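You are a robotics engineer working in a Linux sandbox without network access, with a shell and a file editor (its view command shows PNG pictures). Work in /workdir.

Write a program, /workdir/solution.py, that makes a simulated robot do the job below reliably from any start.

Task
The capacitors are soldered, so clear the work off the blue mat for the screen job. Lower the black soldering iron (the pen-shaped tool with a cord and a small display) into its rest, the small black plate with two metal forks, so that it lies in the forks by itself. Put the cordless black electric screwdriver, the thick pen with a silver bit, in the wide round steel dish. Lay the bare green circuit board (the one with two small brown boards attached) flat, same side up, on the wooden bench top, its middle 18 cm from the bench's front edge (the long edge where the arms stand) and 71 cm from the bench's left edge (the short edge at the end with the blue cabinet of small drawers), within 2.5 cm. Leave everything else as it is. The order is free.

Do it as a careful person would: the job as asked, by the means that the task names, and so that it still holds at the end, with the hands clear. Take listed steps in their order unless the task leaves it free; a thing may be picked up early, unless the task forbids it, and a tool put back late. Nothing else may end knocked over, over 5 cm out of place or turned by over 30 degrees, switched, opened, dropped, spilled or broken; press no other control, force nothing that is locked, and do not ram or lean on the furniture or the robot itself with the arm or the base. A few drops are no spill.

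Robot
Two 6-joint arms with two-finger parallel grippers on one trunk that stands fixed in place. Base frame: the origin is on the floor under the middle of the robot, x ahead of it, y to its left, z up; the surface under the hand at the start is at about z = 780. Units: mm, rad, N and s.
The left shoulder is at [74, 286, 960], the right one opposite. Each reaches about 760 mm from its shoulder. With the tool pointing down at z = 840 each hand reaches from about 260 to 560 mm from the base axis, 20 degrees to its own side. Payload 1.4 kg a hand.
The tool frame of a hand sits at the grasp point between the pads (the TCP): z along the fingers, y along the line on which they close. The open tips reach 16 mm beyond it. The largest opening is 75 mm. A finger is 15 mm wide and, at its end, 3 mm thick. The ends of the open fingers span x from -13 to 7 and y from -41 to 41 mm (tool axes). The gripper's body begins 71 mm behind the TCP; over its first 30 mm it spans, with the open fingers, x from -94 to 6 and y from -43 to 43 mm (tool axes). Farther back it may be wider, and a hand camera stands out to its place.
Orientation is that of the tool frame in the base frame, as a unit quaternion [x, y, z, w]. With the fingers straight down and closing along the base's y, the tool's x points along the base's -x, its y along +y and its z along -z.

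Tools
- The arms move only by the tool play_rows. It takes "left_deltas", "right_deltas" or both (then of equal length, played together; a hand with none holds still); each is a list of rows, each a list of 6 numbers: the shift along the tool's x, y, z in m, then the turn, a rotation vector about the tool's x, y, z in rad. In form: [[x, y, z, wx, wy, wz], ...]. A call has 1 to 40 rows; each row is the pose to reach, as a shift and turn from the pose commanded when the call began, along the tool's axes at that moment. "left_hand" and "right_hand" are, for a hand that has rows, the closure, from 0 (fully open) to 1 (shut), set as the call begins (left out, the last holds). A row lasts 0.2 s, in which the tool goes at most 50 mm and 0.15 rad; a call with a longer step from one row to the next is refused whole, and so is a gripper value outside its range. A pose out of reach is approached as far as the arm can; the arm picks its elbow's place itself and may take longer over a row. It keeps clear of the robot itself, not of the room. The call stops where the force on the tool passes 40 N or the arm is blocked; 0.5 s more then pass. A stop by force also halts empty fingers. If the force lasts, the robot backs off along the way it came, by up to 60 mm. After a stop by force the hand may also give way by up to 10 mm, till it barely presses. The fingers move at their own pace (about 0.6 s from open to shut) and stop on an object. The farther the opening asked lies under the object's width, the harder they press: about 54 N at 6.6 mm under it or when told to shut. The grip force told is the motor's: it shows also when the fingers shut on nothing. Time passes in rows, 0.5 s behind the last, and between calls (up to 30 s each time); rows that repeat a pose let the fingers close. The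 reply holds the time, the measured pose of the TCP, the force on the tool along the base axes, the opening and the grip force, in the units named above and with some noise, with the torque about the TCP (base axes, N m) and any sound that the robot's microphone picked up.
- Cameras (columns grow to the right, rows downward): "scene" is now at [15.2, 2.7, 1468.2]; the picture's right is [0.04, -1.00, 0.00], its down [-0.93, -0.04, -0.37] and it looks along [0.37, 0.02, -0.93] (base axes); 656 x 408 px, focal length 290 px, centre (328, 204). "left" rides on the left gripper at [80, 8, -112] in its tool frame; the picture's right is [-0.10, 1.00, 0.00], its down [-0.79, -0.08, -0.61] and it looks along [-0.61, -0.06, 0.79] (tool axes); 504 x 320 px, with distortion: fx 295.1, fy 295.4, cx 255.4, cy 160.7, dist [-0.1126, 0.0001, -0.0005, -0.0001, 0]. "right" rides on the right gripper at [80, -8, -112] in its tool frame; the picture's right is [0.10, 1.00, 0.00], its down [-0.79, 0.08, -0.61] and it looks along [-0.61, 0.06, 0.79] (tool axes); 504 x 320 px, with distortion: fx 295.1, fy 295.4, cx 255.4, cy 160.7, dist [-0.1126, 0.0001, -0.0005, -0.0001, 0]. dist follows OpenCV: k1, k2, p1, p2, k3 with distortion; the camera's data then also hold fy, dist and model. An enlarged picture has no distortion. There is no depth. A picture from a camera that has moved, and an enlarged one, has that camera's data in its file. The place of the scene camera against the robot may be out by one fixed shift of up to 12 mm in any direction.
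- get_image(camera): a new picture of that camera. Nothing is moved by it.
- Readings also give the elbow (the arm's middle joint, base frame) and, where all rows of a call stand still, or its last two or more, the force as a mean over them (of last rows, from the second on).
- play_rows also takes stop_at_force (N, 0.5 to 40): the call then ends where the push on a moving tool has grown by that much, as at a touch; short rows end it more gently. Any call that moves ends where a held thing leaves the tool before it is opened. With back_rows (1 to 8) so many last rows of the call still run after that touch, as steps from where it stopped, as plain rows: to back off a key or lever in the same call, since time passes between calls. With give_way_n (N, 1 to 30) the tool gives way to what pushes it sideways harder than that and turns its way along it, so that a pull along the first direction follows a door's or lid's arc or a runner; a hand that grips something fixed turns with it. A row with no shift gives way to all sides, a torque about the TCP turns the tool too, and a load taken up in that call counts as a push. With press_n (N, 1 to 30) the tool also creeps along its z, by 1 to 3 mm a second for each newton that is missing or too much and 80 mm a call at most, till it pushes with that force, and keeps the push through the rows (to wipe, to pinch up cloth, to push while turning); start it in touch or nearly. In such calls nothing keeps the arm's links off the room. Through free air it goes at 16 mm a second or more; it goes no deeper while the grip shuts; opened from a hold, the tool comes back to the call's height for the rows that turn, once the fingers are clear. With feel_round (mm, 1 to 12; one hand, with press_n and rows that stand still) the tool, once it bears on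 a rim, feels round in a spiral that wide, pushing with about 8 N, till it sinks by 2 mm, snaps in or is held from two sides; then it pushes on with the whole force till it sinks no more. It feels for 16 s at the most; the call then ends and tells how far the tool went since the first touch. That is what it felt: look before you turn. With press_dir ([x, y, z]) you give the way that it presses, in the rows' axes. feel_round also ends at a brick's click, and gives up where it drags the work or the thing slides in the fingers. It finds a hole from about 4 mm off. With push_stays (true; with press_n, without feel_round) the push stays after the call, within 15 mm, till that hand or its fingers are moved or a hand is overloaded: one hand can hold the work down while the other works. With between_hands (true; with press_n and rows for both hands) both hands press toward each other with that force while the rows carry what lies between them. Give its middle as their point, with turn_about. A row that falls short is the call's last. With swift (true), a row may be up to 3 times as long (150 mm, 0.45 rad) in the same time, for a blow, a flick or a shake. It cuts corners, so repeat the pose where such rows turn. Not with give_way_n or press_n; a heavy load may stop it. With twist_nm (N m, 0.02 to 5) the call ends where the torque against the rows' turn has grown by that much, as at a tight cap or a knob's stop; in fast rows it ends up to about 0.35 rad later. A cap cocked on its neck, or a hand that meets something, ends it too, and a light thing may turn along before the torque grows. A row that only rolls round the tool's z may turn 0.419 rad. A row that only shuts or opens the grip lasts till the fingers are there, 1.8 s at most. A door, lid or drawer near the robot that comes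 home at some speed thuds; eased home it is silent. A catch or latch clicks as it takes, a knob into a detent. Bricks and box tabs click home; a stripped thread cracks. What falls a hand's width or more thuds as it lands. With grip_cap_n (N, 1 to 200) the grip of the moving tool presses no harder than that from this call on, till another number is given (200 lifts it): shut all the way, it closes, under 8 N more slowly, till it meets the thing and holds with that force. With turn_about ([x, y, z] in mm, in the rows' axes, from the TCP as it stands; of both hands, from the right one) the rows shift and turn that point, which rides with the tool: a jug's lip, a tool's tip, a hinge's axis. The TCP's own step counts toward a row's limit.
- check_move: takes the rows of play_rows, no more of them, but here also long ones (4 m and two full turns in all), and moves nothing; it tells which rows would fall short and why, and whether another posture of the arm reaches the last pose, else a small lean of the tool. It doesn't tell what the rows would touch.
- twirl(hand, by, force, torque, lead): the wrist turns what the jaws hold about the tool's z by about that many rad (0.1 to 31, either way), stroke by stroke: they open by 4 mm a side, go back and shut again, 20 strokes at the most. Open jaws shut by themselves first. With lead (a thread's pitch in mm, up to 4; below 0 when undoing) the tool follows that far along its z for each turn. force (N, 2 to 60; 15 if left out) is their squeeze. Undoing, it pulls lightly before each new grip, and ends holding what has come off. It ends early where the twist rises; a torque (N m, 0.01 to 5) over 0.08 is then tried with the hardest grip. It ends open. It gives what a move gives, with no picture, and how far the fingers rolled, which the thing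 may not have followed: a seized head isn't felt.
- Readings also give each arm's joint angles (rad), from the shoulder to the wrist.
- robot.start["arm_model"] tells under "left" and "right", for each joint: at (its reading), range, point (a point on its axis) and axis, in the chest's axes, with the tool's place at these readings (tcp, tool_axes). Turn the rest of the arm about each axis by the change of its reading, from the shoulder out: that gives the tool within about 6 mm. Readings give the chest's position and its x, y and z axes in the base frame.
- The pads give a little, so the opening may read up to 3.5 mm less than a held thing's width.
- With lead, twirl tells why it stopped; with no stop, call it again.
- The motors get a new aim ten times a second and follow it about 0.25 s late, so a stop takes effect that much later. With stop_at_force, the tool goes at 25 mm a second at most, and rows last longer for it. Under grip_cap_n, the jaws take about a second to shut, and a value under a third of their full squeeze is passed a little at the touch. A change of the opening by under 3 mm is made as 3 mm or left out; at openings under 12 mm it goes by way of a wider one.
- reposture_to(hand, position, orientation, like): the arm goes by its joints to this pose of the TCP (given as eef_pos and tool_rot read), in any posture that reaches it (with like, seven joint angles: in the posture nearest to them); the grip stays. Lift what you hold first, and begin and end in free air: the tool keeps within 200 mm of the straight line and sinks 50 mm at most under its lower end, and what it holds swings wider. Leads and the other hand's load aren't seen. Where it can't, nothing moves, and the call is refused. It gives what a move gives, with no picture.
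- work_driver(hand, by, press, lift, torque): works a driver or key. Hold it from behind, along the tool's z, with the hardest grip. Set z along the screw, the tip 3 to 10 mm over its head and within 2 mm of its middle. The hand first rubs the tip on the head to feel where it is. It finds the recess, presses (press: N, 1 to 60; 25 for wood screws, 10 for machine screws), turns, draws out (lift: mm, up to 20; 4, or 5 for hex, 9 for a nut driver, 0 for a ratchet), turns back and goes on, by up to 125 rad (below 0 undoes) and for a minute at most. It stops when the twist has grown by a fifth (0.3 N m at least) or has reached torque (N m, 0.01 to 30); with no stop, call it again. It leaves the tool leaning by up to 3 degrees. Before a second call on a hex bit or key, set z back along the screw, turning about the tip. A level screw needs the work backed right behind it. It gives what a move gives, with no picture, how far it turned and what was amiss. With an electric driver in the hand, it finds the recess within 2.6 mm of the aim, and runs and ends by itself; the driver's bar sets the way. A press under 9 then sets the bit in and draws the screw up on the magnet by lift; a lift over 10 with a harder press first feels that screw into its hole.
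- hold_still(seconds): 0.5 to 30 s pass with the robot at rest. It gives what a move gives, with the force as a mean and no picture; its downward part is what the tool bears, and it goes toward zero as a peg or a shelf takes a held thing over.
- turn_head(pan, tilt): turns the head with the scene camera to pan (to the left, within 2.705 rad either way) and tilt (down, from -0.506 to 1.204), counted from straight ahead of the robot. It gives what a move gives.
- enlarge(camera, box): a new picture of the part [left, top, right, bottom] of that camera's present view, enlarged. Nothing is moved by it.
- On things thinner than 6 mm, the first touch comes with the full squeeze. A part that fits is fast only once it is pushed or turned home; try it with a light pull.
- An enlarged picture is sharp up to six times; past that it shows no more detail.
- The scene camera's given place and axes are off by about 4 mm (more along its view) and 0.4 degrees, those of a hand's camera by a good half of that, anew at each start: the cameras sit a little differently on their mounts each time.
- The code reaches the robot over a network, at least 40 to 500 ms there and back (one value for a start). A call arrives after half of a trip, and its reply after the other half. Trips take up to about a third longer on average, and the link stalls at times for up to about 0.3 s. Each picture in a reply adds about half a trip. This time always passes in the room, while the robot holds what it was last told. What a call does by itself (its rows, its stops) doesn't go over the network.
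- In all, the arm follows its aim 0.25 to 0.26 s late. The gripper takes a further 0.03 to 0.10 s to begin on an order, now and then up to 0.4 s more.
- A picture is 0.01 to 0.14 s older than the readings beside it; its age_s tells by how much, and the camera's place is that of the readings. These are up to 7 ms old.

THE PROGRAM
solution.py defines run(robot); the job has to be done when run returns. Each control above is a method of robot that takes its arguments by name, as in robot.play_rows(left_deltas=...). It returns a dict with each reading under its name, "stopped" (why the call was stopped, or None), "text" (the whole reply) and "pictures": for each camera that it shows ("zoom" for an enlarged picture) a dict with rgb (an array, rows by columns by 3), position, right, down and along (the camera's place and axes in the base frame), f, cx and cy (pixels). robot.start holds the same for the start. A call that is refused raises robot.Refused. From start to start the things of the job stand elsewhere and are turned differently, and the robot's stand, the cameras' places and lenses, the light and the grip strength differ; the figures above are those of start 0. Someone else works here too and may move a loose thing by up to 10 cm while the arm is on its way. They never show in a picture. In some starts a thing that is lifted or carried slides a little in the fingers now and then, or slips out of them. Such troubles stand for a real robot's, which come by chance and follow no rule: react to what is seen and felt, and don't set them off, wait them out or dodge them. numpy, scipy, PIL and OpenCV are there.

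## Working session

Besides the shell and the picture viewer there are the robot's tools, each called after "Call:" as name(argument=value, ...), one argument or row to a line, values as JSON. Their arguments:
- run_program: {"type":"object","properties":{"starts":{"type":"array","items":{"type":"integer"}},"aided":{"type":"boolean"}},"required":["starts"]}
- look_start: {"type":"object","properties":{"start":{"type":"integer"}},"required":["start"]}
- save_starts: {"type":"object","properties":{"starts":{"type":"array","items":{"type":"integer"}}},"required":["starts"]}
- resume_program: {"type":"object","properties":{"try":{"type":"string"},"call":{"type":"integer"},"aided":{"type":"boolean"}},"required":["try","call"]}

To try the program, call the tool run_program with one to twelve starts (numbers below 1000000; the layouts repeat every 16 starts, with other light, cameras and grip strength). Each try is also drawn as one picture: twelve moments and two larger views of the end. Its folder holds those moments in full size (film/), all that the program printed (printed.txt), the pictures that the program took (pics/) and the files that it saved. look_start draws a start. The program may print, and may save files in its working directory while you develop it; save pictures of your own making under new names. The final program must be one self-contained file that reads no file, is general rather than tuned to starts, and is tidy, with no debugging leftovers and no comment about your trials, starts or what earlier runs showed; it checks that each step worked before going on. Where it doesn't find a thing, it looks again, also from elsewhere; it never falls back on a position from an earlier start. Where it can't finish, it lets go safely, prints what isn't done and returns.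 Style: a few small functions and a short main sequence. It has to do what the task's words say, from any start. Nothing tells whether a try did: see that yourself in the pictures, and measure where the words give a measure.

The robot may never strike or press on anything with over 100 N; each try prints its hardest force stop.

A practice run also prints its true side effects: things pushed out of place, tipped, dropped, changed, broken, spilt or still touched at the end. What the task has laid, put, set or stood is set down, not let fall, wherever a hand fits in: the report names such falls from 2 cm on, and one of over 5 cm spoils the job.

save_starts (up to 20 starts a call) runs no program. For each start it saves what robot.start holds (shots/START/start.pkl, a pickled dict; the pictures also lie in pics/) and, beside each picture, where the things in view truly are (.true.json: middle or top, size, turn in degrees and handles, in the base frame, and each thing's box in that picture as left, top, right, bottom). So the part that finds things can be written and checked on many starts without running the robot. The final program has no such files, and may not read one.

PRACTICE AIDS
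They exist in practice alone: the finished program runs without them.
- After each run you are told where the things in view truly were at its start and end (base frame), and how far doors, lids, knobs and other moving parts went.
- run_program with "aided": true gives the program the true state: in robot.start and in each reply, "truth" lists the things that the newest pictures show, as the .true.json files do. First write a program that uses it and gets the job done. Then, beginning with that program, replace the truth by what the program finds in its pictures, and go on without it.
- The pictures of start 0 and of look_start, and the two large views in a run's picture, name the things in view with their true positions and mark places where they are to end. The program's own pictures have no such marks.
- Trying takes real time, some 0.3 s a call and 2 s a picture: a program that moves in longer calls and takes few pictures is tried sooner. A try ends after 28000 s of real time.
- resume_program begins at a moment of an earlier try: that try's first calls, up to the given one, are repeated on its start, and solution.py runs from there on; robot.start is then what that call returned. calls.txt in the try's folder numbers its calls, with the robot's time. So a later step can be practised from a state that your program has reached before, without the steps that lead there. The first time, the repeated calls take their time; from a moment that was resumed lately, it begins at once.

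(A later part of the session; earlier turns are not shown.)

```bash
cd /workdir && cat src/1_see.py
```

```text
"""Clears the blue mat: iron into its rest, screwdriver into the dish, circuit board onto the bench.

The scene camera's pictures are laid out as a plan of the bench.  Things are found by fitting their
outlines to pictures, and a hand learns where it truly is by matching its own picture to the plan.
Lengths are in mm, angles in degrees, poses are 4 x 4 matrices in the base frame.
"""
import contextlib
import itertools

import cv2
import numpy as np
from scipy.ndimage import gaussian_filter1d
from scipy.spatial.transform import Rotation

TOP = 780.0                        # height of the bench top
FROM_FRONT, FROM_LEFT = 180.0, 710.0
WORK_AREA = (150, 850), (-480, 520)
WOOD = np.array([195.0, 162.0, 120.0])    # pictures are balanced so that the bench has this colour


class Trouble(Exception):
    """A step did not work; the message tells why."""


def require(condition, otherwise):
    if not condition:
        raise Trouble(otherwise)


# ---------------------------------------------------------------- poses

def pose(xyz=(0, 0, 0), yaw=0.0, pitch=0.0, roll=0.0):
    return rigid(Rotation.from_euler("ZYX", [yaw, pitch, roll], degrees=True).as_matrix(), xyz)


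def rigid(axes, xyz):
    result = np.eye(4)
    result[:3, :3], result[:3, 3] = axes, xyz
    return result


def place(frame, points):
    return np.asarray(points, float) @ frame[:3, :3].T + frame[:3, 3]


def shifted(frame, shift):
    return pose(shift) @ frame


def twisted(frame, twist):
    """The frame, shifted by twist[:3] and turned about its origin by twist[3:] (rad, base axes)."""
    return rigid(Rotation.from_rotvec(twist[3:]).as_matrix() @ frame[:3, :3], frame[:3, 3] + twist[:3])


def twist_to(frame, goal):
    turn = Rotation.from_matrix(goal[:3, :3] @ frame[:3, :3].T).as_rotvec()
    return np.r_[goal[:3, 3] - frame[:3, 3], turn]


def yaw_of(frame):
    return np.degrees(np.arctan2(frame[1, 0], frame[0, 0]))


def unit(vectors):
    return vectors / np.linalg.norm(vectors, axis=-1, keepdims=True)


inverse, norm = np.linalg.inv, np.linalg.norm


# ---------------------------------------------------------------- pictures

def camera_pose(picture):
    axes = np.array([picture["right"], picture["down"], picture["along"]]).T
    return rigid(Rotation.from_matrix(axes).as_matrix(), picture["position"])


def white_balance(picture):
    """The gains that give the bench its usual colour in this camera."""
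    rgb = cv2.GaussianBlur(picture["rgb"], (0, 0), 2).reshape(-1, 3).astype(float)
    r, g, b = rgb.T
    return WOOD / np.median(rgb[(r - b > 0.17 * r) & (r - b < 0.6 * r) & (r > 0.97 * g) & (r > 70)], axis=0)


class View:
    """A picture with the pose of its camera; `hidden` marks the pixels that the hand covers."""

    def __init__(self, picture, gains, camera):
        self.rgb = (picture["rgb"] * gains).astype(np.float32)
        self.hidden = np.zeros(self.rgb.shape[:2], np.uint8)
        self.camera = camera
        self.focal = np.array([picture["f"], picture.get("fy", picture["f"])])
        self.centre = np.array([picture["cx"], picture["cy"]]) - 0.5
        self.bend = picture["dist"][0] if "dist" in picture else 0.0

    def pixels(self, points):
        local = place(inverse(self.camera), points)
        flat = local[..., :2] / np.maximum(local[..., 2:], 1e-3)
        square = np.minimum((flat ** 2).sum(-1, keepdims=True), 2.5)
        return flat * (1 + self.bend * square) * self.focal + self.centre

    def hide(self, corners):
        """Marks the pixels that a convex body with these corners covers."""
        cv2.fillConvexPoly(self.hidden, cv2.convexHull(self.pixels(corners).round().astype(np.int32)), 1)

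    def colours(self, pixels, blur=0.0):
        """The colours at a grid of pixels, and which of these are in view."""
        at = pixels.clip(-9, 9999).astype(np.float32)
        rgb = cv2.GaussianBlur(self.rgb, (0, 0), blur) if blur else self.rgb
        seen = cv2.remap(self.hidden, at, None, cv2.INTER_NEAREST, borderValue=1) == 0
        return cv2.remap(rgb, at, None, cv2.INTER_LINEAR, borderMode=cv2.BORDER_REPLICATE), seen


def grid(xs, ys, step, z):
    x, y = np.meshgrid(np.arange(*xs, step), np.arange(*ys, step), indexing="ij")
    return np.dstack([x, y, np.full(x.shape, z)])


def from_above(views, points, blur=0.0):
    """The views laid onto a level grid of points, and which of the points any of them shows."""
    plan, known = np.zeros(points.shape, np.float32), np.zeros(points.shape[:2], bool)
    for view in views:
        rgb, seen = view.colours(view.pixels(points), blur)
        plan[seen] = rgb[seen]
        known |= seen
    return plan, known


DARK, GREY, TOOL, BLUE, GREEN = range(5)


def blueness(rgb):
    return (rgb[..., 2] - rgb[..., 0]) / (rgb[..., 2] + rgb[..., 0] + 10)


def cues(rgb):
    """How dark, colourless, both of these, blue and green each colour is; a clear edge is a step of one."""
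    r, g, b = np.moveaxis(rgb, -1, 0)
    hue = blueness(rgb)
    dark = np.clip(np.log(190 / (rgb.max(-1) + 8)) / 1.2, 0, 1.5)
    grey = np.clip(np.minimum((0.85 - hue) / 0.7, (hue + 0.23) / 0.2), 0, 1)
    green = np.clip((g - np.maximum(r, b)) / (0.4 * g + 10), -0.5, 0.5)
    return np.stack([dark, grey, 0.7 * dark + 0.5 * grey, np.clip((b - r) / 170, 0, 1), green], -1)


def is_wood(rgb):
    r, g, b = np.moveaxis(rgb, -1, 0)
    return (r - b > 0.17 * r) & (r - b < 0.62 * r) & (r > g) & (r > 45)


def is_mat(rgb):
    r, g, b = np.moveaxis(rgb, -1, 0)
    return (b - r > 0.5 * b) & (b > 75) & (b > g)


def is_black(rgb):
    return (np.abs(blueness(rgb)) < 0.13) & (rgb.max(-1) < 130)


def is_teal(rgb):
    return np.abs(blueness(rgb) - 0.28) < 0.14


def is_steel(rgb):
    return (np.abs(blueness(rgb) - 0.06) < 0.2) & (rgb.max(-1) > 100)


# ---------------------------------------------------------------- outlines of things

def edge(cue, *corners, radius=0.0, rise=0.0, spacing=3.0):
    """Probes along a line whose outside lies to the right, seen from above.

    The outline shows `radius` beside the line of a round piece, and `rise` above or below the
    line of an upright face, at its top from behind and at its foot from the front.
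    """
    probes = []
    for start, end in zip(np.array(corners[:-1], float), np.array(corners[1:], float)):
        count = max(2, int(norm(end - start) / spacing))
        probes += [[*(start + (end - start) * (i + 0.5) / count), *unit(end - start), radius, rise, cue]
                   for i in range(count)]
    return probes


def rod(cue, start, end, radius):
    return edge(cue, (start, 0, 0), (end, 0, 0), (start, 0, 0), radius=radius)


def rod_end(cue, x, radius, facing):
    return edge(cue, (x, -facing * radius / 2, 0), (x, facing * radius / 2, 0), rise=0.9 * radius, spacing=1.2)


def plate(cue, length, width, z, rise, spacing):
    corners = [(x * length / 2, y * width / 2, z) for x, y in ((-1, -1), (1, -1), (1, 1), (-1, 1))]
    return [edge(cue, corners[i - 1], corners[i], rise=rise, spacing=spacing) for i in range(4)]


def disc(cue, centre, radius, sides):
    angles = np.linspace(0, 2 * np.pi, sides + 1)
    return edge(cue, *(centre + radius * np.c_[np.cos(angles), np.sin(angles), 0 * angles]))


class Shape:
    """A thing's outline in parts, `enough` of which has to show; `height` is that of its origin at rest.

    `paint` lists stretches along a rod, each with its radius and a test of its colour.
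    """

    def __init__(self, name, height, parts, turns=360, enough=0.6, paint=()):
        self.name, self.height, self.turns, self.enough = name, height, turns, enough
        self.paint = [(grid((start, end), (-wide, wide + 1), 1.0, 0.0), test) for start, end, wide, test in paint]
        probes = np.vstack(parts)
        self.points, self.tangent, self.radius, self.rise = probes[:, :3], probes[:, 3:6], probes[:, 6:7], probes[:, 7]
        self.outward = np.cross(self.tangent, [0, 0, 1])
        self.cue = probes[:, 8].astype(int)
        self.parts = np.split(np.arange(len(probes)), np.cumsum([len(part) for part in parts])[:-1])

    def outline(self, frame, view):
        """The points at which the view should show the probes."""
        sight = self.points - place(inverse(frame), view.camera[:3, 3])
        points = self.points + self.radius * unit(np.cross(sight, self.tangent))
        points[:, 2] += self.rise * np.sign((self.outward * sight).sum(1))
        return place(frame, points)


IRON = Shape("soldering iron", TOP + 9, [
    rod(GREY, -93, -50, 2.7) + rod(GREY, -48, -32, 2.1),
    rod(TOOL, -17, 35, 7.4) + rod_end(DARK, -19, 7, -1),
    rod(TOOL, 35, 87, 7.7)],
    enough=0.45, paint=[(-40, -21, 1, is_steel), (-17, -9, 3, is_black), (-9, 85, 5, is_black)])
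SCREWDRIVER = Shape("screwdriver", TOP + 9.5, [
    rod(GREY, -102, -92, 2) + rod(GREY, -90, -81, 4.7) + rod_end(DARK, -78.5, 7, -1),
    rod(TOOL, -76, -22, 7.8), rod(TOOL, -22, 34, 7.8),
    rod(TOOL, 34, 88, 7.8) + rod_end(TOOL, 90, 7, 1)],
    enough=0.4, paint=[(-98, -82, 1, is_steel), (-74, 86, 5, is_teal)])
ENDS = [(-80, 0, 0), (80, 0, 0)]   # near the front and the rear of either rod
KEYS_FROM_TOP = 62.0               # the angle round the screwdriver at which its keys lie as it rests
BOARD = Shape("circuit board", TOP + 7, [
    edge(GREEN, (-20, 42.3, 0), (-33.4, 42.3, 0), (-33.4, 32, 0)) + edge(GREEN, (-33.4, 10, 0), (-33.4, -15, 0))
    + edge(GREEN, (-3, -40, 0), (20, -40, 0))
    + edge(GREEN, (47, -19, 0), (47, -9, 0)) + edge(GREEN, (47, 6, 0), (47, 30, 0)),
    edge(DARK, (-28.3, 29, 3.5), (-28.3, -24, 3.5), rise=3.5) + edge(DARK, (-5.5, -6, 3.5), (-5.5, 10, 3.5), rise=3.5),
    disc(DARK, (18.5, 9.5, 0.3), 7.6, 8) + disc(DARK, (23, -19, 0.3), 7.4, 8)], enough=0.5)
REST = Shape("iron's rest", TOP, plate(TOOL, 99, 59, 3.5, 2, 4), turns=180)
IN_FORKS = 32.0                    # the height of the iron's axis over the bench as it lies in the rest
DISH = Shape("steel dish", TOP, [disc(GREY, (0, 0, 42), 74.5, 45)], turns=1)
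MAT = Shape("blue mat", TOP + 2, plate(BLUE, 304.5, 405, 0, 1, 8), turns=180)
FINGER = np.array([(60, -45, 6), (46, -13, 6), (44, -5, 6), (41.2, 15, 6),
                   (37.5, 15.8, 6), (37.5, 15.5, -4), (37.5, 5.7, -14.7), (37.5, -11, -27)])
FINGERS = Shape("fingers", 0, [edge(DARK, *FINGER, spacing=2), edge(DARK, *FINGER[::-1] * [-1, 1, 1], spacing=2)])
FINGERS_IN_TOOL = rigid([[0, 0, 1], [1, 0, 0], [0, 1, 0]], (0, 0, 0))

LEVEL = np.array([20, 20, 0.01, 0.01, 0.01, 10])     # slack of a fit: x, y, z, then turns about them
RAISED = np.array([20, 20, 15, 0.01, 10, 10])


def find_edges(shape, frame, view, reach):
    """For each probe the best step within reach: its pixel, normal in mm per pixel, strength and visibility."""
    points = shape.outline(frame, view)
    at = view.pixels(points)
    normal = unit((view.pixels(points + shape.tangent @ frame[:3, :3].T) - at)[:, ::-1] * [-1, 1] + 1e-9)
    scale = view.focal[0] / place(inverse(view.camera), points)[:, 2:].clip(10)
    steps = np.arange(-reach - 2, reach + 2.01, 0.25)
    line = at[:, None] + steps[:, None] * (normal * scale)[:, None]
    rgb, seen = view.colours(line)
    rows = np.arange(len(points))
    kernel = np.sin(np.linspace(-np.pi, np.pi, 17))
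    windows = np.lib.stride_tricks.sliding_window_view
    drop = windows(cues(rgb)[rows, :, shape.cue], 17, axis=1) @ (-2 * kernel / np.abs(kernel).sum())
    drop *= windows(seen, 17, axis=1).all(-1)
    best = (drop * (1 - 0.3 * (steps[8:-8] / reach) ** 2)).argmax(1)
    return line[rows, best + 8], normal / scale, drop[rows, best], seen[:, np.abs(steps) < 3].all(1)


def fit(shape, guess, views, slack, reach=8.0, helpers=()):
    """The pose near the guess that fits the views and helpers best, and the share of outline that the views show."""
    def posed(change):
        return guess @ twisted(np.eye(4), np.r_[change[:3], np.radians(change[3:])])

    def misses(change):
        return np.array([((view.pixels(shape.outline(posed(change), view)) - at) * normal).sum(1)
                         for view, at, normal in zip([*views, *helpers], pixels, normals)])

    change = np.zeros(6)
    for span in (reach, reach / 2 + 1, 2.5):
        found = [find_edges(shape, posed(change), view, span) for view in [*views, *helpers]]
        pixels, normals, drops, seen = map(np.array, zip(*found))
        for _ in range(4):
            miss = misses(change).ravel()
            effect = np.array([(misses(change + nudge).ravel() - miss) / 0.01 for nudge in 0.01 * np.eye(6)])
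            weighted = effect * (seen * np.clip(drops / 0.4 - 0.25, 0, 1)).ravel() / (1 + (4 * miss / span) ** 2)
            stiffness = weighted @ effect.T + np.diag(slack ** -2.0)
            change -= np.linalg.solve(stiffness, weighted @ miss + change / slack ** 2)
    good = (seen & (drops > 0.18) & (np.abs(misses(change)) < 1.6))[:len(views)].any(0)
    seen = seen[:len(views)].any(0)
    shares = [good[part].sum() / seen[part].sum() for part in shape.parts if seen[part].mean() > 0.3] or [0.0]
    return posed(change), (min(shares) + np.mean(shares)) / 2 * min(seen.mean() / 0.35, 1)


def paint_match(shape, frame, views):
    """How well the colours agree with the shape's paint, from 0 to 1; they tell the two rods and their ends apart."""
    match = 1.0
    for stretch, has_colour in shape.paint:
        rgb, seen = from_above(views, place(frame, stretch), 0.7)
        match = min(match, has_colour(rgb[seen]).mean() / 0.6 if seen.any() else 0.5)
    return match


def strongest(fits):
    return max(fits, key=lambda found: found[1], default=(None, 0))


def best_fit(shape, guesses, views, slack=LEVEL, reach=8.0):
    """The best of the fits from these guesses, and how well its outline and colours agree."""
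    fits = [fit(shape, guess, views, slack, reach) for guess in guesses]
    return strongest((frame, share * paint_match(shape, frame, views)) for frame, share in fits)


def candidates(shape, views, step=2.0, count=4):
    """The level poses at which the shape's outline and paint show most strongly."""
    def sweep(layer, spots, weights):
        """For each place of the turned shape, the weighted sum of the layer over these of its spots."""
        cells = np.round(place(pose(yaw=yaw), spots)[:, :2] / step).astype(int)
        half = np.abs(cells).max(0)
        stencil = np.zeros(2 * half + 1, np.float32)
        np.add.at(stencil, tuple((cells + half).T), weights)
        return cv2.filter2D(layer, -1, stencil, borderType=cv2.BORDER_REPLICATE)

    points = grid(*WORK_AREA, step, shape.height + shape.points[:, 2].mean())
    plan, known = from_above(views, points, 1.0)
    layers = cv2.split(cv2.GaussianBlur(cues(plan) * known[..., None], (0, 0), 0.7))
    painted = [(np.float32(has_colour(plan) & known), stretch.mean(1)) for stretch, has_colour in shape.paint]
    sides = np.vstack([shape.points + shape.outward * (shape.radius + out) for out in (-2.5, 3)])
    best, best_yaw = np.full(known.shape, -np.inf), np.zeros(known.shape)
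    for yaw in range(0, shape.turns, 3):
        score = sum(sweep(layers[cue], sides, np.kron([1, -1], shape.cue == cue)) for cue in np.unique(shape.cue))
        for layer, spots in painted:
            score *= 0.3 + np.minimum(sweep(layer, spots, 1 / len(spots)), 0.7)
        best_yaw[score > best] = yaw
        best = np.maximum(best, score)
    peaks = np.argwhere((best == cv2.dilate(best, np.ones((9, 9)))) & known)
    peaks = sorted(map(tuple, peaks), key=lambda peak: -best[peak])[:count]
    return [pose([*points[peak][:2], shape.height], best_yaw[peak]) for peak in peaks]


def propped(frame, camera, heights):
    """The pose of a rod that looks like the given one from the camera, with its front and rear at these heights."""
    ends = place(frame, ENDS)
    front, rear = ends + (camera[:3, 3] - ends) * ((heights - ends[:, 2]) / (camera[2, 3] - ends[:, 2]))[:, None]
    x, y, z = unit(rear - front)
    return pose((front + rear) / 2, np.degrees(np.arctan2(y, x)), -np.degrees(np.arcsin(z)))


def bluest(guesses, views, count=4):
    """Those of the guesses that best cover the screwdriver's bluish body."""
    body = grid((-76, 89), (-6, 7), 4, 0).reshape(-1, 3)
    rgb, _ = from_above(views, np.array([place(guess, body) for guess in guesses]), 0.7)
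    return [guesses[index] for index in np.argsort(-np.clip(blueness(rgb), 0, 0.15).mean(1))[:count]]


def roll_of(frame, views):
    """By how much the screwdriver has rolled, from where its grey keys show; 90 if they have rolled out of sight."""
    along, rolls = np.arange(-70, 62, 0.5), np.arange(-180, 180, 5)
    around = np.radians(rolls + KEYS_FROM_TOP)
    normals = np.c_[0 * around, -np.sin(around), np.cos(around)] @ frame[:3, :3].T
    hue = blueness(from_above(views, place(frame, along[:, None, None] * [1, 0, 0]) + 7.8 * normals)[0])
    facing = np.clip(3 * normals @ unit(views[0].camera[:3, 3] - frame[:3, 3]) - 0.6, 0, 1)
    greyer = np.median(hue, axis=0) - hue[(-23 < along) & (along < 1)].mean(0)
    greyer = gaussian_filter1d(greyer * facing, 2, mode="wrap")
    LOG('roll', rolls[greyer.argmax()], greyer.max() * 100)
    if greyer.max() > 0.04:
        return rolls[greyer.argmax()]
    return 90 if facing[rolls == 0].max() > 0.8 else 0
```

```bash
cd /workdir && cat src/2_plan.py; cat dev/hook_moved.py; cat dev/build.sh; cat dev/hook.py; cat dev/hook_roll.py
```

```text
# ---------------------------------------------------------------- the plan of the bench

def texture(rgb, seen):
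    """The fine pattern of the bare bench and mat, freed of the lighting, and where it shows."""
    def mean(values, width):
        return cv2.GaussianBlur(values * bare, (0, 0), width) / (cv2.GaussianBlur(bare, (0, 0), width) + 1e-3)

    smooth = cv2.GaussianBlur(rgb, (0, 0), 0.7)
    bare = ((is_wood(smooth) | is_mat(smooth)) & seen).astype(np.float32)
    bare = cv2.erode(cv2.morphologyEx(bare, cv2.MORPH_CLOSE, np.ones((3, 3))), np.ones((3, 3)))
    r, g, b = np.moveaxis(rgb, -1, 0)
    layers = []
    for layer, floor in ((np.log(g + b + 20), 0.015), ((b - r) / (b + r + 20), 0.05)):
        detail = mean(layer, 1) - mean(layer, 4)
        layers.append(detail / np.sqrt(mean(detail ** 2, 6) + floor ** 2) * bare)
    return np.dstack(layers), bare


class Plan:
    """The pattern of the bench from above, against which a hand's picture is matched."""

    def __init__(self, views):
        self.levels = {}
        for step in (4, 2, 1):
            points = grid(*WORK_AREA, step, TOP + 1.5)
            self.levels[step] = (points, *texture(*from_above(views, points, 0.4 * step)))

    def overlay(self, view, step):
        """The points of the plan near the camera, with pattern and mask from the plan and from the view."""
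        points, pattern, bare = self.levels[step]
        height = view.camera[2, 3] - TOP
        near = norm(points - view.camera[:3, 3], axis=-1) < 1.6 * height + 130
        window = tuple(slice(index.min(), index.max()) for index in np.nonzero(near))
        rgb, seen = view.colours(view.pixels(points[window]), max(0.3, 0.3 * step * view.focal[0] / (height + 30)))
        return points[window], pattern[window], bare[window], *texture(rgb, seen & near[window])

    def jump(self, view, reach=12):
        """Moves the view's camera to the best match among coarse shifts and turns."""
        start, matches = view.camera, []
        for yaw in (-4, 0, 4):
            view.camera = twisted(start, np.radians([0, 0, 0, 0, 0, yaw]))
            _, pattern, _, shown, _ = self.overlay(view, 4)
            padded = cv2.copyMakeBorder(pattern, *[reach] * 4, cv2.BORDER_CONSTANT)
            scores = cv2.matchTemplate(padded, shown, cv2.TM_CCORR)
            x, y = 4.0 * (np.array(np.unravel_index(scores.argmax(), scores.shape)) - reach)
            lean = 0.6 / (start[2, 3] - TOP)
            twist = np.array([0.4 * x, 0.4 * y, 0, lean * y, -lean * x, 0])
            matches.append((scores.max(), twisted(view.camera, twist)))
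        view.camera = max(matches, key=lambda match: match[0])[1]

    def slide(self, view, step):
        """Moves the view's camera one Gauss-Newton step toward the plan; gives the match from 0 to 1."""
        def mean(values):
            return cv2.GaussianBlur(values.sum(-1) * both, (0, 0), 8)

        points, pattern, bare, shown, shown_bare = self.overlay(view, step)
        both = bare * shown_bare
        match = mean(shown * pattern) / np.sqrt(mean(shown ** 2) * mean(pattern ** 2) + 0.003)
        use = cv2.erode(both, np.ones((3, 3))) > 0
        if use.sum() * step ** 2 < 3000:
            return 0.0
        rays = points[use] - view.camera[:3, 3]
        along_x, along_y = (slope[use] for slope in np.gradient((shown + pattern) / 2, step, axis=(0, 1)))
        slopes = np.stack([along_x, along_y, -(along_x * rays[:, :1] + along_y * rays[:, 1:2]) / rays[:, 2:]], -1)
        effect = np.concatenate([slopes, np.cross(rays[:, None], slopes)], -1).reshape(-1, 6)
        miss = (shown - pattern)[use]
        weighted = effect.T * (np.clip(match[use, None] + 0.2, 0.05, 1) ** 2 / (1 + miss ** 2)).ravel()
        damping = np.diag([0.05] * 3 + [1e3] * 3)
        view.camera = twisted(view.camera, 1.5 * np.linalg.solve(weighted @ effect + damping, weighted @ miss.ravel()))
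        return match[use].mean()

    def locate(self, view):
        """Corrects the pose of the view's camera, if the view matches the plan; tells whether it does."""
        start = view.camera
        for coarse in (False, True):
            if coarse:
                self.jump(view)
            match = [self.slide(view, step) for step in [4] * 7 + [2] * 5 + [1] * 3][-1]
            LOG('   match', match, coarse)
            shift, turn = norm(twist_to(start, view.camera).reshape(2, 3), axis=1)
            if match > 0.35 and shift < 45 and np.degrees(turn) < 12:
                return True
            view.camera = start
        return False


def wood_edge(views, frame, length, reach):
    """The line, as two points, at which the wood ends along the frame's y axis."""
    plan, known = from_above(views, place(frame, grid((0, length), (0, reach), 2.0, 0.0)), 0.8)
    r, g, b = np.moveaxis(plan, -1, 0)
    wood = cv2.morphologyEx(((r - b > 0.15 * (r + b + 10)) & (r > g)).astype(np.uint8), cv2.MORPH_OPEN, np.ones((3, 3)))
    xs, ys = np.arange(0, length, 2.0), reach - 1 - 2.0 * wood[:, ::-1].argmax(1)
    beyond = (ys // 2 + 3).astype(int).clip(0, known.shape[1] - 1)
    inside = wood.any(1) & known[np.arange(len(xs)), beyond] & (ys < reach - 8)
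    xs, ys = xs[inside], ys[inside]
    lines = itertools.product(zip(xs, ys), np.arange(-0.2, 0.2, 0.01))
    on_line = max((np.abs(ys - y - slope * (xs - x)) < 3 for (x, y), slope in lines), key=np.sum, default=np.zeros(0))
    LOG('   edge', on_line.sum(), len(xs))
    require(on_line.sum() >= 50, "an edge of the bench is not in view")
    line = np.polyfit(xs[on_line], ys[on_line], 1)
    return place(frame, [(x, np.polyval(line, x), 0) for x in xs[on_line][[0, -1]]])[:, :2]


class Bench:
    """What the scene camera has seen: its views, the plan, the things and the board's place."""

    def __init__(self, robot):
        self.robot, self.gains = robot, white_balance(robot.start["pictures"]["scene"])
        self.mount, self.pans_left = np.eye(4), itertools.cycle((0.95, 0.75, 1.15))
        self.views, self.found, self.plan, self.spot = [], {}, None, None

    def zoom(self, pan, targets):
        """Turns the head and gives an enlarged view round each target."""
        self.robot.turn_head(pan=pan, tilt=1.0)
        whole = self.robot.get_image(camera="scene")["pictures"]["scene"]
        size = np.array(whole["rgb"].shape[1::-1])
        part = size / 3
        corners = np.clip(View(whole, 1, camera_pose(whole)).pixels(targets) - part / 2, 0, size - part)
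        boxes = np.c_[corners, corners + part].astype(int).tolist()
        pictures = [self.robot.enlarge(camera="scene", box=box)["pictures"]["zoom"] for box in boxes]
        return [View(picture, self.gains, camera_pose(picture) @ self.mount) for picture in pictures]

    def level(self):
        """Corrects the camera's height and tilt by the mat, which lies flat and is of known size."""
        mat, share = best_fit(MAT, candidates(MAT, self.views), self.views, np.array([20, 20, 20, 2, 2, 5]), 22)
        LOG('mat', mat[:3, 3], np.degrees(mat[2, :2]), share)
        if share > 0.6:
            given = self.views[0].camera
            true = pose((0, 0, MAT.height), yaw_of(mat)) @ inverse(mat) @ given
            true[:2, 3] = given[:2, 3]
            self.mount = inverse(given) @ true
            for view in self.views:
                view.camera = view.camera @ self.mount

    def survey(self):
        first = not self.views
        self.views = self.zoom(0.0, [(x, y, TOP) for x in (280, 600) for y in (210, -210)])
        if first:
            self.level()
        self.plan, self.found = Plan(self.views), {}

    def search(self, shape, views):
        """The thing's pose in the views, or None.  The iron shows poorly over its rest, so it is sought there first."""
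        if shape is IRON and self.find(REST) is not None:
            seats = [pose(yaw=turn) @ pose((along, 0, IN_FORKS)) for turn in (0, 180) for along in range(-44, -5, 7)]
            frame, share = best_fit(IRON, self.find(REST) @ np.array(seats), views)
            LOG('seated?', frame[:3, 3], yaw_of(frame), share)
            if share > 0.27:
                return frame
        frame, share = best_fit(shape, candidates(shape, views), views)
        LOG('find', shape.name, frame[:3, 3], yaw_of(frame), share)
        return frame if share > shape.enough else None

    def find(self, shape):
        """The thing's pose as of the last survey, or None."""
        if shape not in self.found:
            self.found[shape] = self.search(shape, self.views)
        return self.found[shape]

    def measure_spot(self):
        """Finds the board's place from the front and left edges; each call looks at the left one from another side."""
        front = wood_edge(self.views, pose((450, -400, TOP), 90), 800, 400)
        left = wood_edge(self.zoom(next(self.pans_left), [(480, 900, TOP)]), pose((200, 650, TOP)), 560, 450)
        leftward = unit(front[1] - front[0])
        axes = np.array([leftward[::-1] * [1, -1], leftward])
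        self.spot = np.array([axes[0] @ front[0] + FROM_FRONT, axes[1] @ left.mean(0) - FROM_LEFT]) @ axes
        LOG('spot', self.spot, front.ravel(), left.ravel())


_transfer = transfer
_rng = [None]


def transfer(arms, bench, job):
    if _rng[0] is None:
        _rng[0] = np.random.default_rng(int(abs(bench.robot.start['right_eef_pos'][1] * 100)))
    shape = job.shape if job.tries == 1 else job.holder if job.tries == 2 else None
    if shape is not None and bench.find(shape) is not None:
        a, r = _rng[0].uniform(0, 2 * np.pi), _rng[0].uniform(20, 100)
        bench.found[shape] = shifted(bench.find(shape), (r * np.cos(a), r * np.sin(a), 0))
        LOG('FAKE', shape.name, r * np.cos(a), r * np.sin(a))
        print('FAKE', shape.name, round(r * np.cos(a)), round(r * np.sin(a)))
    _transfer(arms, bench, job)
#!/bin/bash
# dev build: sources + hooks -> solution.py
cd /workdir && cat src/*.py dev/hook.py > solution.py && python3 -c "import solution" && rm -rf __pycache__


# ======== dev hooks
import time as _time, traceback as _tb
np.set_printoptions(precision=1, suppress=True, linewidth=220)
_log = None
_shown = [0]
_calls = [0]


def LOG(*a):
    if _log is None:
        return
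    _log.write('%3d ' % _calls[0] + ' '.join('%.2f' % x if isinstance(x, (float, np.floating)) else str(x) for x in a) + '\n')
    _log.flush()


def SHOW(view, *items):
    if _log is None:
        return
    k = 1.5
    im = cv2.resize(view.rgb.clip(0, 255).astype(np.uint8)[:, :, ::-1], None, fx=k, fy=k, interpolation=cv2.INTER_CUBIC)
    hid = cv2.resize(view.hidden, None, fx=k, fy=k, interpolation=cv2.INTER_NEAREST)
    cv2.drawContours(im, cv2.findContours(hid, cv2.RETR_LIST, cv2.CHAIN_APPROX_SIMPLE)[0], -1, (255, 0, 255), 1)
    for shape, frame in zip(items[::2], items[1::2]):
        for p in (view.pixels(shape.outline(frame, view)) + 0.5) * k - 0.5:
            if abs(p).max() < 1e4:
                cv2.circle(im, (int(round(p[0])), int(round(p[1]))), 1, (0, 0, 255), -1)
    cv2.imwrite('show_%02d_c%03d.jpg' % (_shown[0], _calls[0]), im)
    np.savez('view_%02d_c%03d.npz' % (_shown[0], _calls[0]), rgb=view.rgb.clip(0, 255).astype(np.uint8), hidden=np.packbits(view.hidden), camera=view.camera, focal=view.focal,
             centre=view.centre, bend=view.bend, frames=np.array(items[1::2]), names=np.array([s.name for s in items[::2]]))
    _shown[0] += 1


class _Spy:
    def __init__(s, robot):
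        s._r, s.start, s.Refused = robot, robot.start, robot.Refused
        s._raw = open('raw.txt', 'w')
        s._seen = {}

    def __getattr__(s, name):
        def call(**kw):
            r = getattr(s._r, name)(**kw)
            _calls[0] += 1
            if name in ('get_image', 'enlarge') and r.get('truth'):
                t = r['truth']
                t = t['things'] if isinstance(t, dict) else t
                now = {x['name']: (x.get('centre'), x.get('yaw'), x.get('tilt')) for x in t if x['name'] in ('soldering iron', 'electric screwdriver', 'green circuit board', 'steel parts dish', 'soldering iron rest', 'wire nippers')}
                now.update({x['name']: x.get('now') for x in t if x['name'].startswith(('screwdriver', 'iron '))})
                sd = [x for x in t if x['name'] == 'electric screwdriver']
                if sd and sd[0]['tilt'] == 0:
                    fr = inverse(pose(sd[0]['centre'], sd[0]['yaw']))
                    now.update({x['name'] + ' at': str(place(fr, x['centre'])) + str(x.get('size')) for x in t if x['name'].startswith('screwdriver') and 'key' in x['name']})
                new = {k: v for k, v in now.items() if s._seen.get(k) != v}
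                s._seen.update(new)
                if new:
                    LOG('  TRUTH', new)
            if name == 'play_rows':
                side = 'left' if 'left_deltas' in kw else 'right'
                s._raw.write(repr((_calls[0], side, kw[side + '_deltas'][-1], r[side + '_eef_pos'], r[side + '_tool_rot'], r[side + '_joint angles'],
                                   r[side + '_wrist_force'], r[side + '_finger_gap'], r[side + '_grip_force'], r['stopped'], r['time_s'])) + '\n')
                s._raw.flush()
                if r['stopped'] or 'sound' in r['text'] or 'short' in r['text']:
                    LOG('!! TEXT', ' | '.join(l for l in r['text'].split('\n') if not l.startswith(('left_', 'right_', 'chest', 'head', 'time'))))
            return r
        return call


_run = run


def run(robot):
    global _log
    _log = open('log.txt', 'w')
    t = _time.time()
    try:
        _run(_Spy(robot))
    except Exception:
        LOG(_tb.format_exc())
        raise
    LOG('real time', _time.time() - t, 'cpu', _time.process_time())


# experiment: roll the screwdriver on purpose first
_plan = None
_roll_of, _roll_back = roll_of, roll_back
TRIES = 10


def roll_of(frame, views):
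    global _plan
    if _plan is None:
        _plan = [[70, 70], [-70, -70], [70, 70, 70], [-70, -70, -50]][int(abs(frame[0, 3] * 100)) % 4]
        LOG('PLAN', _plan)
    real = _roll_of(frame, views)
    return -_plan[0] if _plan else real


def roll_back(arms, bench, job):
    _roll_back(arms, bench, job)
    if _plan:
        _plan.pop(0)
```

```bash
cd /workdir && rm -rf src_v9 && cp -r src src_v9 && cat src/*.py dev/hook.py dev/hook_moved.py > solution.py && python3 -c "import solution" && rm -rf __pycache__ && echo ok; ls runs | tail -5; cat dev/sum.py
```

```text
ok
031_start1013
031_start111
031_start42
031_start45
031_start73
import sys,re,glob
for run in sys.argv[1:]:
    out=[]
    for l in open(run+'/log.txt'):
        w=l.split()
        if len(w)<2: out.append(l.strip()); continue
        if w[1]=='refit': out.append('fit'+w[-1][1:])
        elif w[1]=='down': out.append('dn%.1f'%float(w[2]))
        elif w[1]=='choose': 
            c=w[0]+' '+w[2][0].upper()+'/'.join(w[3:7])+'>'+w[-1].split('.')[0]
            if out and out[-1].startswith('fit') : c='/'.join(w[4:7])
            out.append(c)
        elif w[1]=='holder': out.append('holder'+w[-1][1:])
        elif w[1]=='in': out.append('hand['+','.join('%.0f'%float(x) for x in re.findall(r'-?\d+\.\d*',l.split('[')[1].split(']')[0]))+']'+w[-1][1:])
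        elif w[1]=='put': out.append('put'+w[-1])
        elif w[1]=='TROUBLE': out.append('TROUBLE('+('slip' if 'left the tool' in l else ' '.join(w[2:])[:60])+')')
        elif w[1]=='centre': out.append('ctr%.0f/%s'%(float(w[2]),w[3]))
        elif w[1]=='paint': out.append('p'+w[2])
        elif w[1]=='DONE': out.append('DONE%d'%(l.count(',')+1 if "[]" not in l else 0))
        elif w[1]=='JOB': out.append('\n  ['+w[2]+']')
        elif w[1]=='roll': out.append('roll%s/%s'%(w[2],w[3]))
        elif w[1]=='check' and 'short' in l: out.append('x')
        elif w[1]=='!!' and 'left the tool' not in l: out.append('!!'+w[0]+re.sub(r".*(stopped|out of reach|heard)",r"\1",l.strip())[:50])
        elif w[1]=='match' and float(w[2])<0.4: out.append('nomatch'+w[2])
        elif not w[0].isdigit(): out.append(l.strip()[:100])
    print(run.split('/')[-1],' '.join(out))
```

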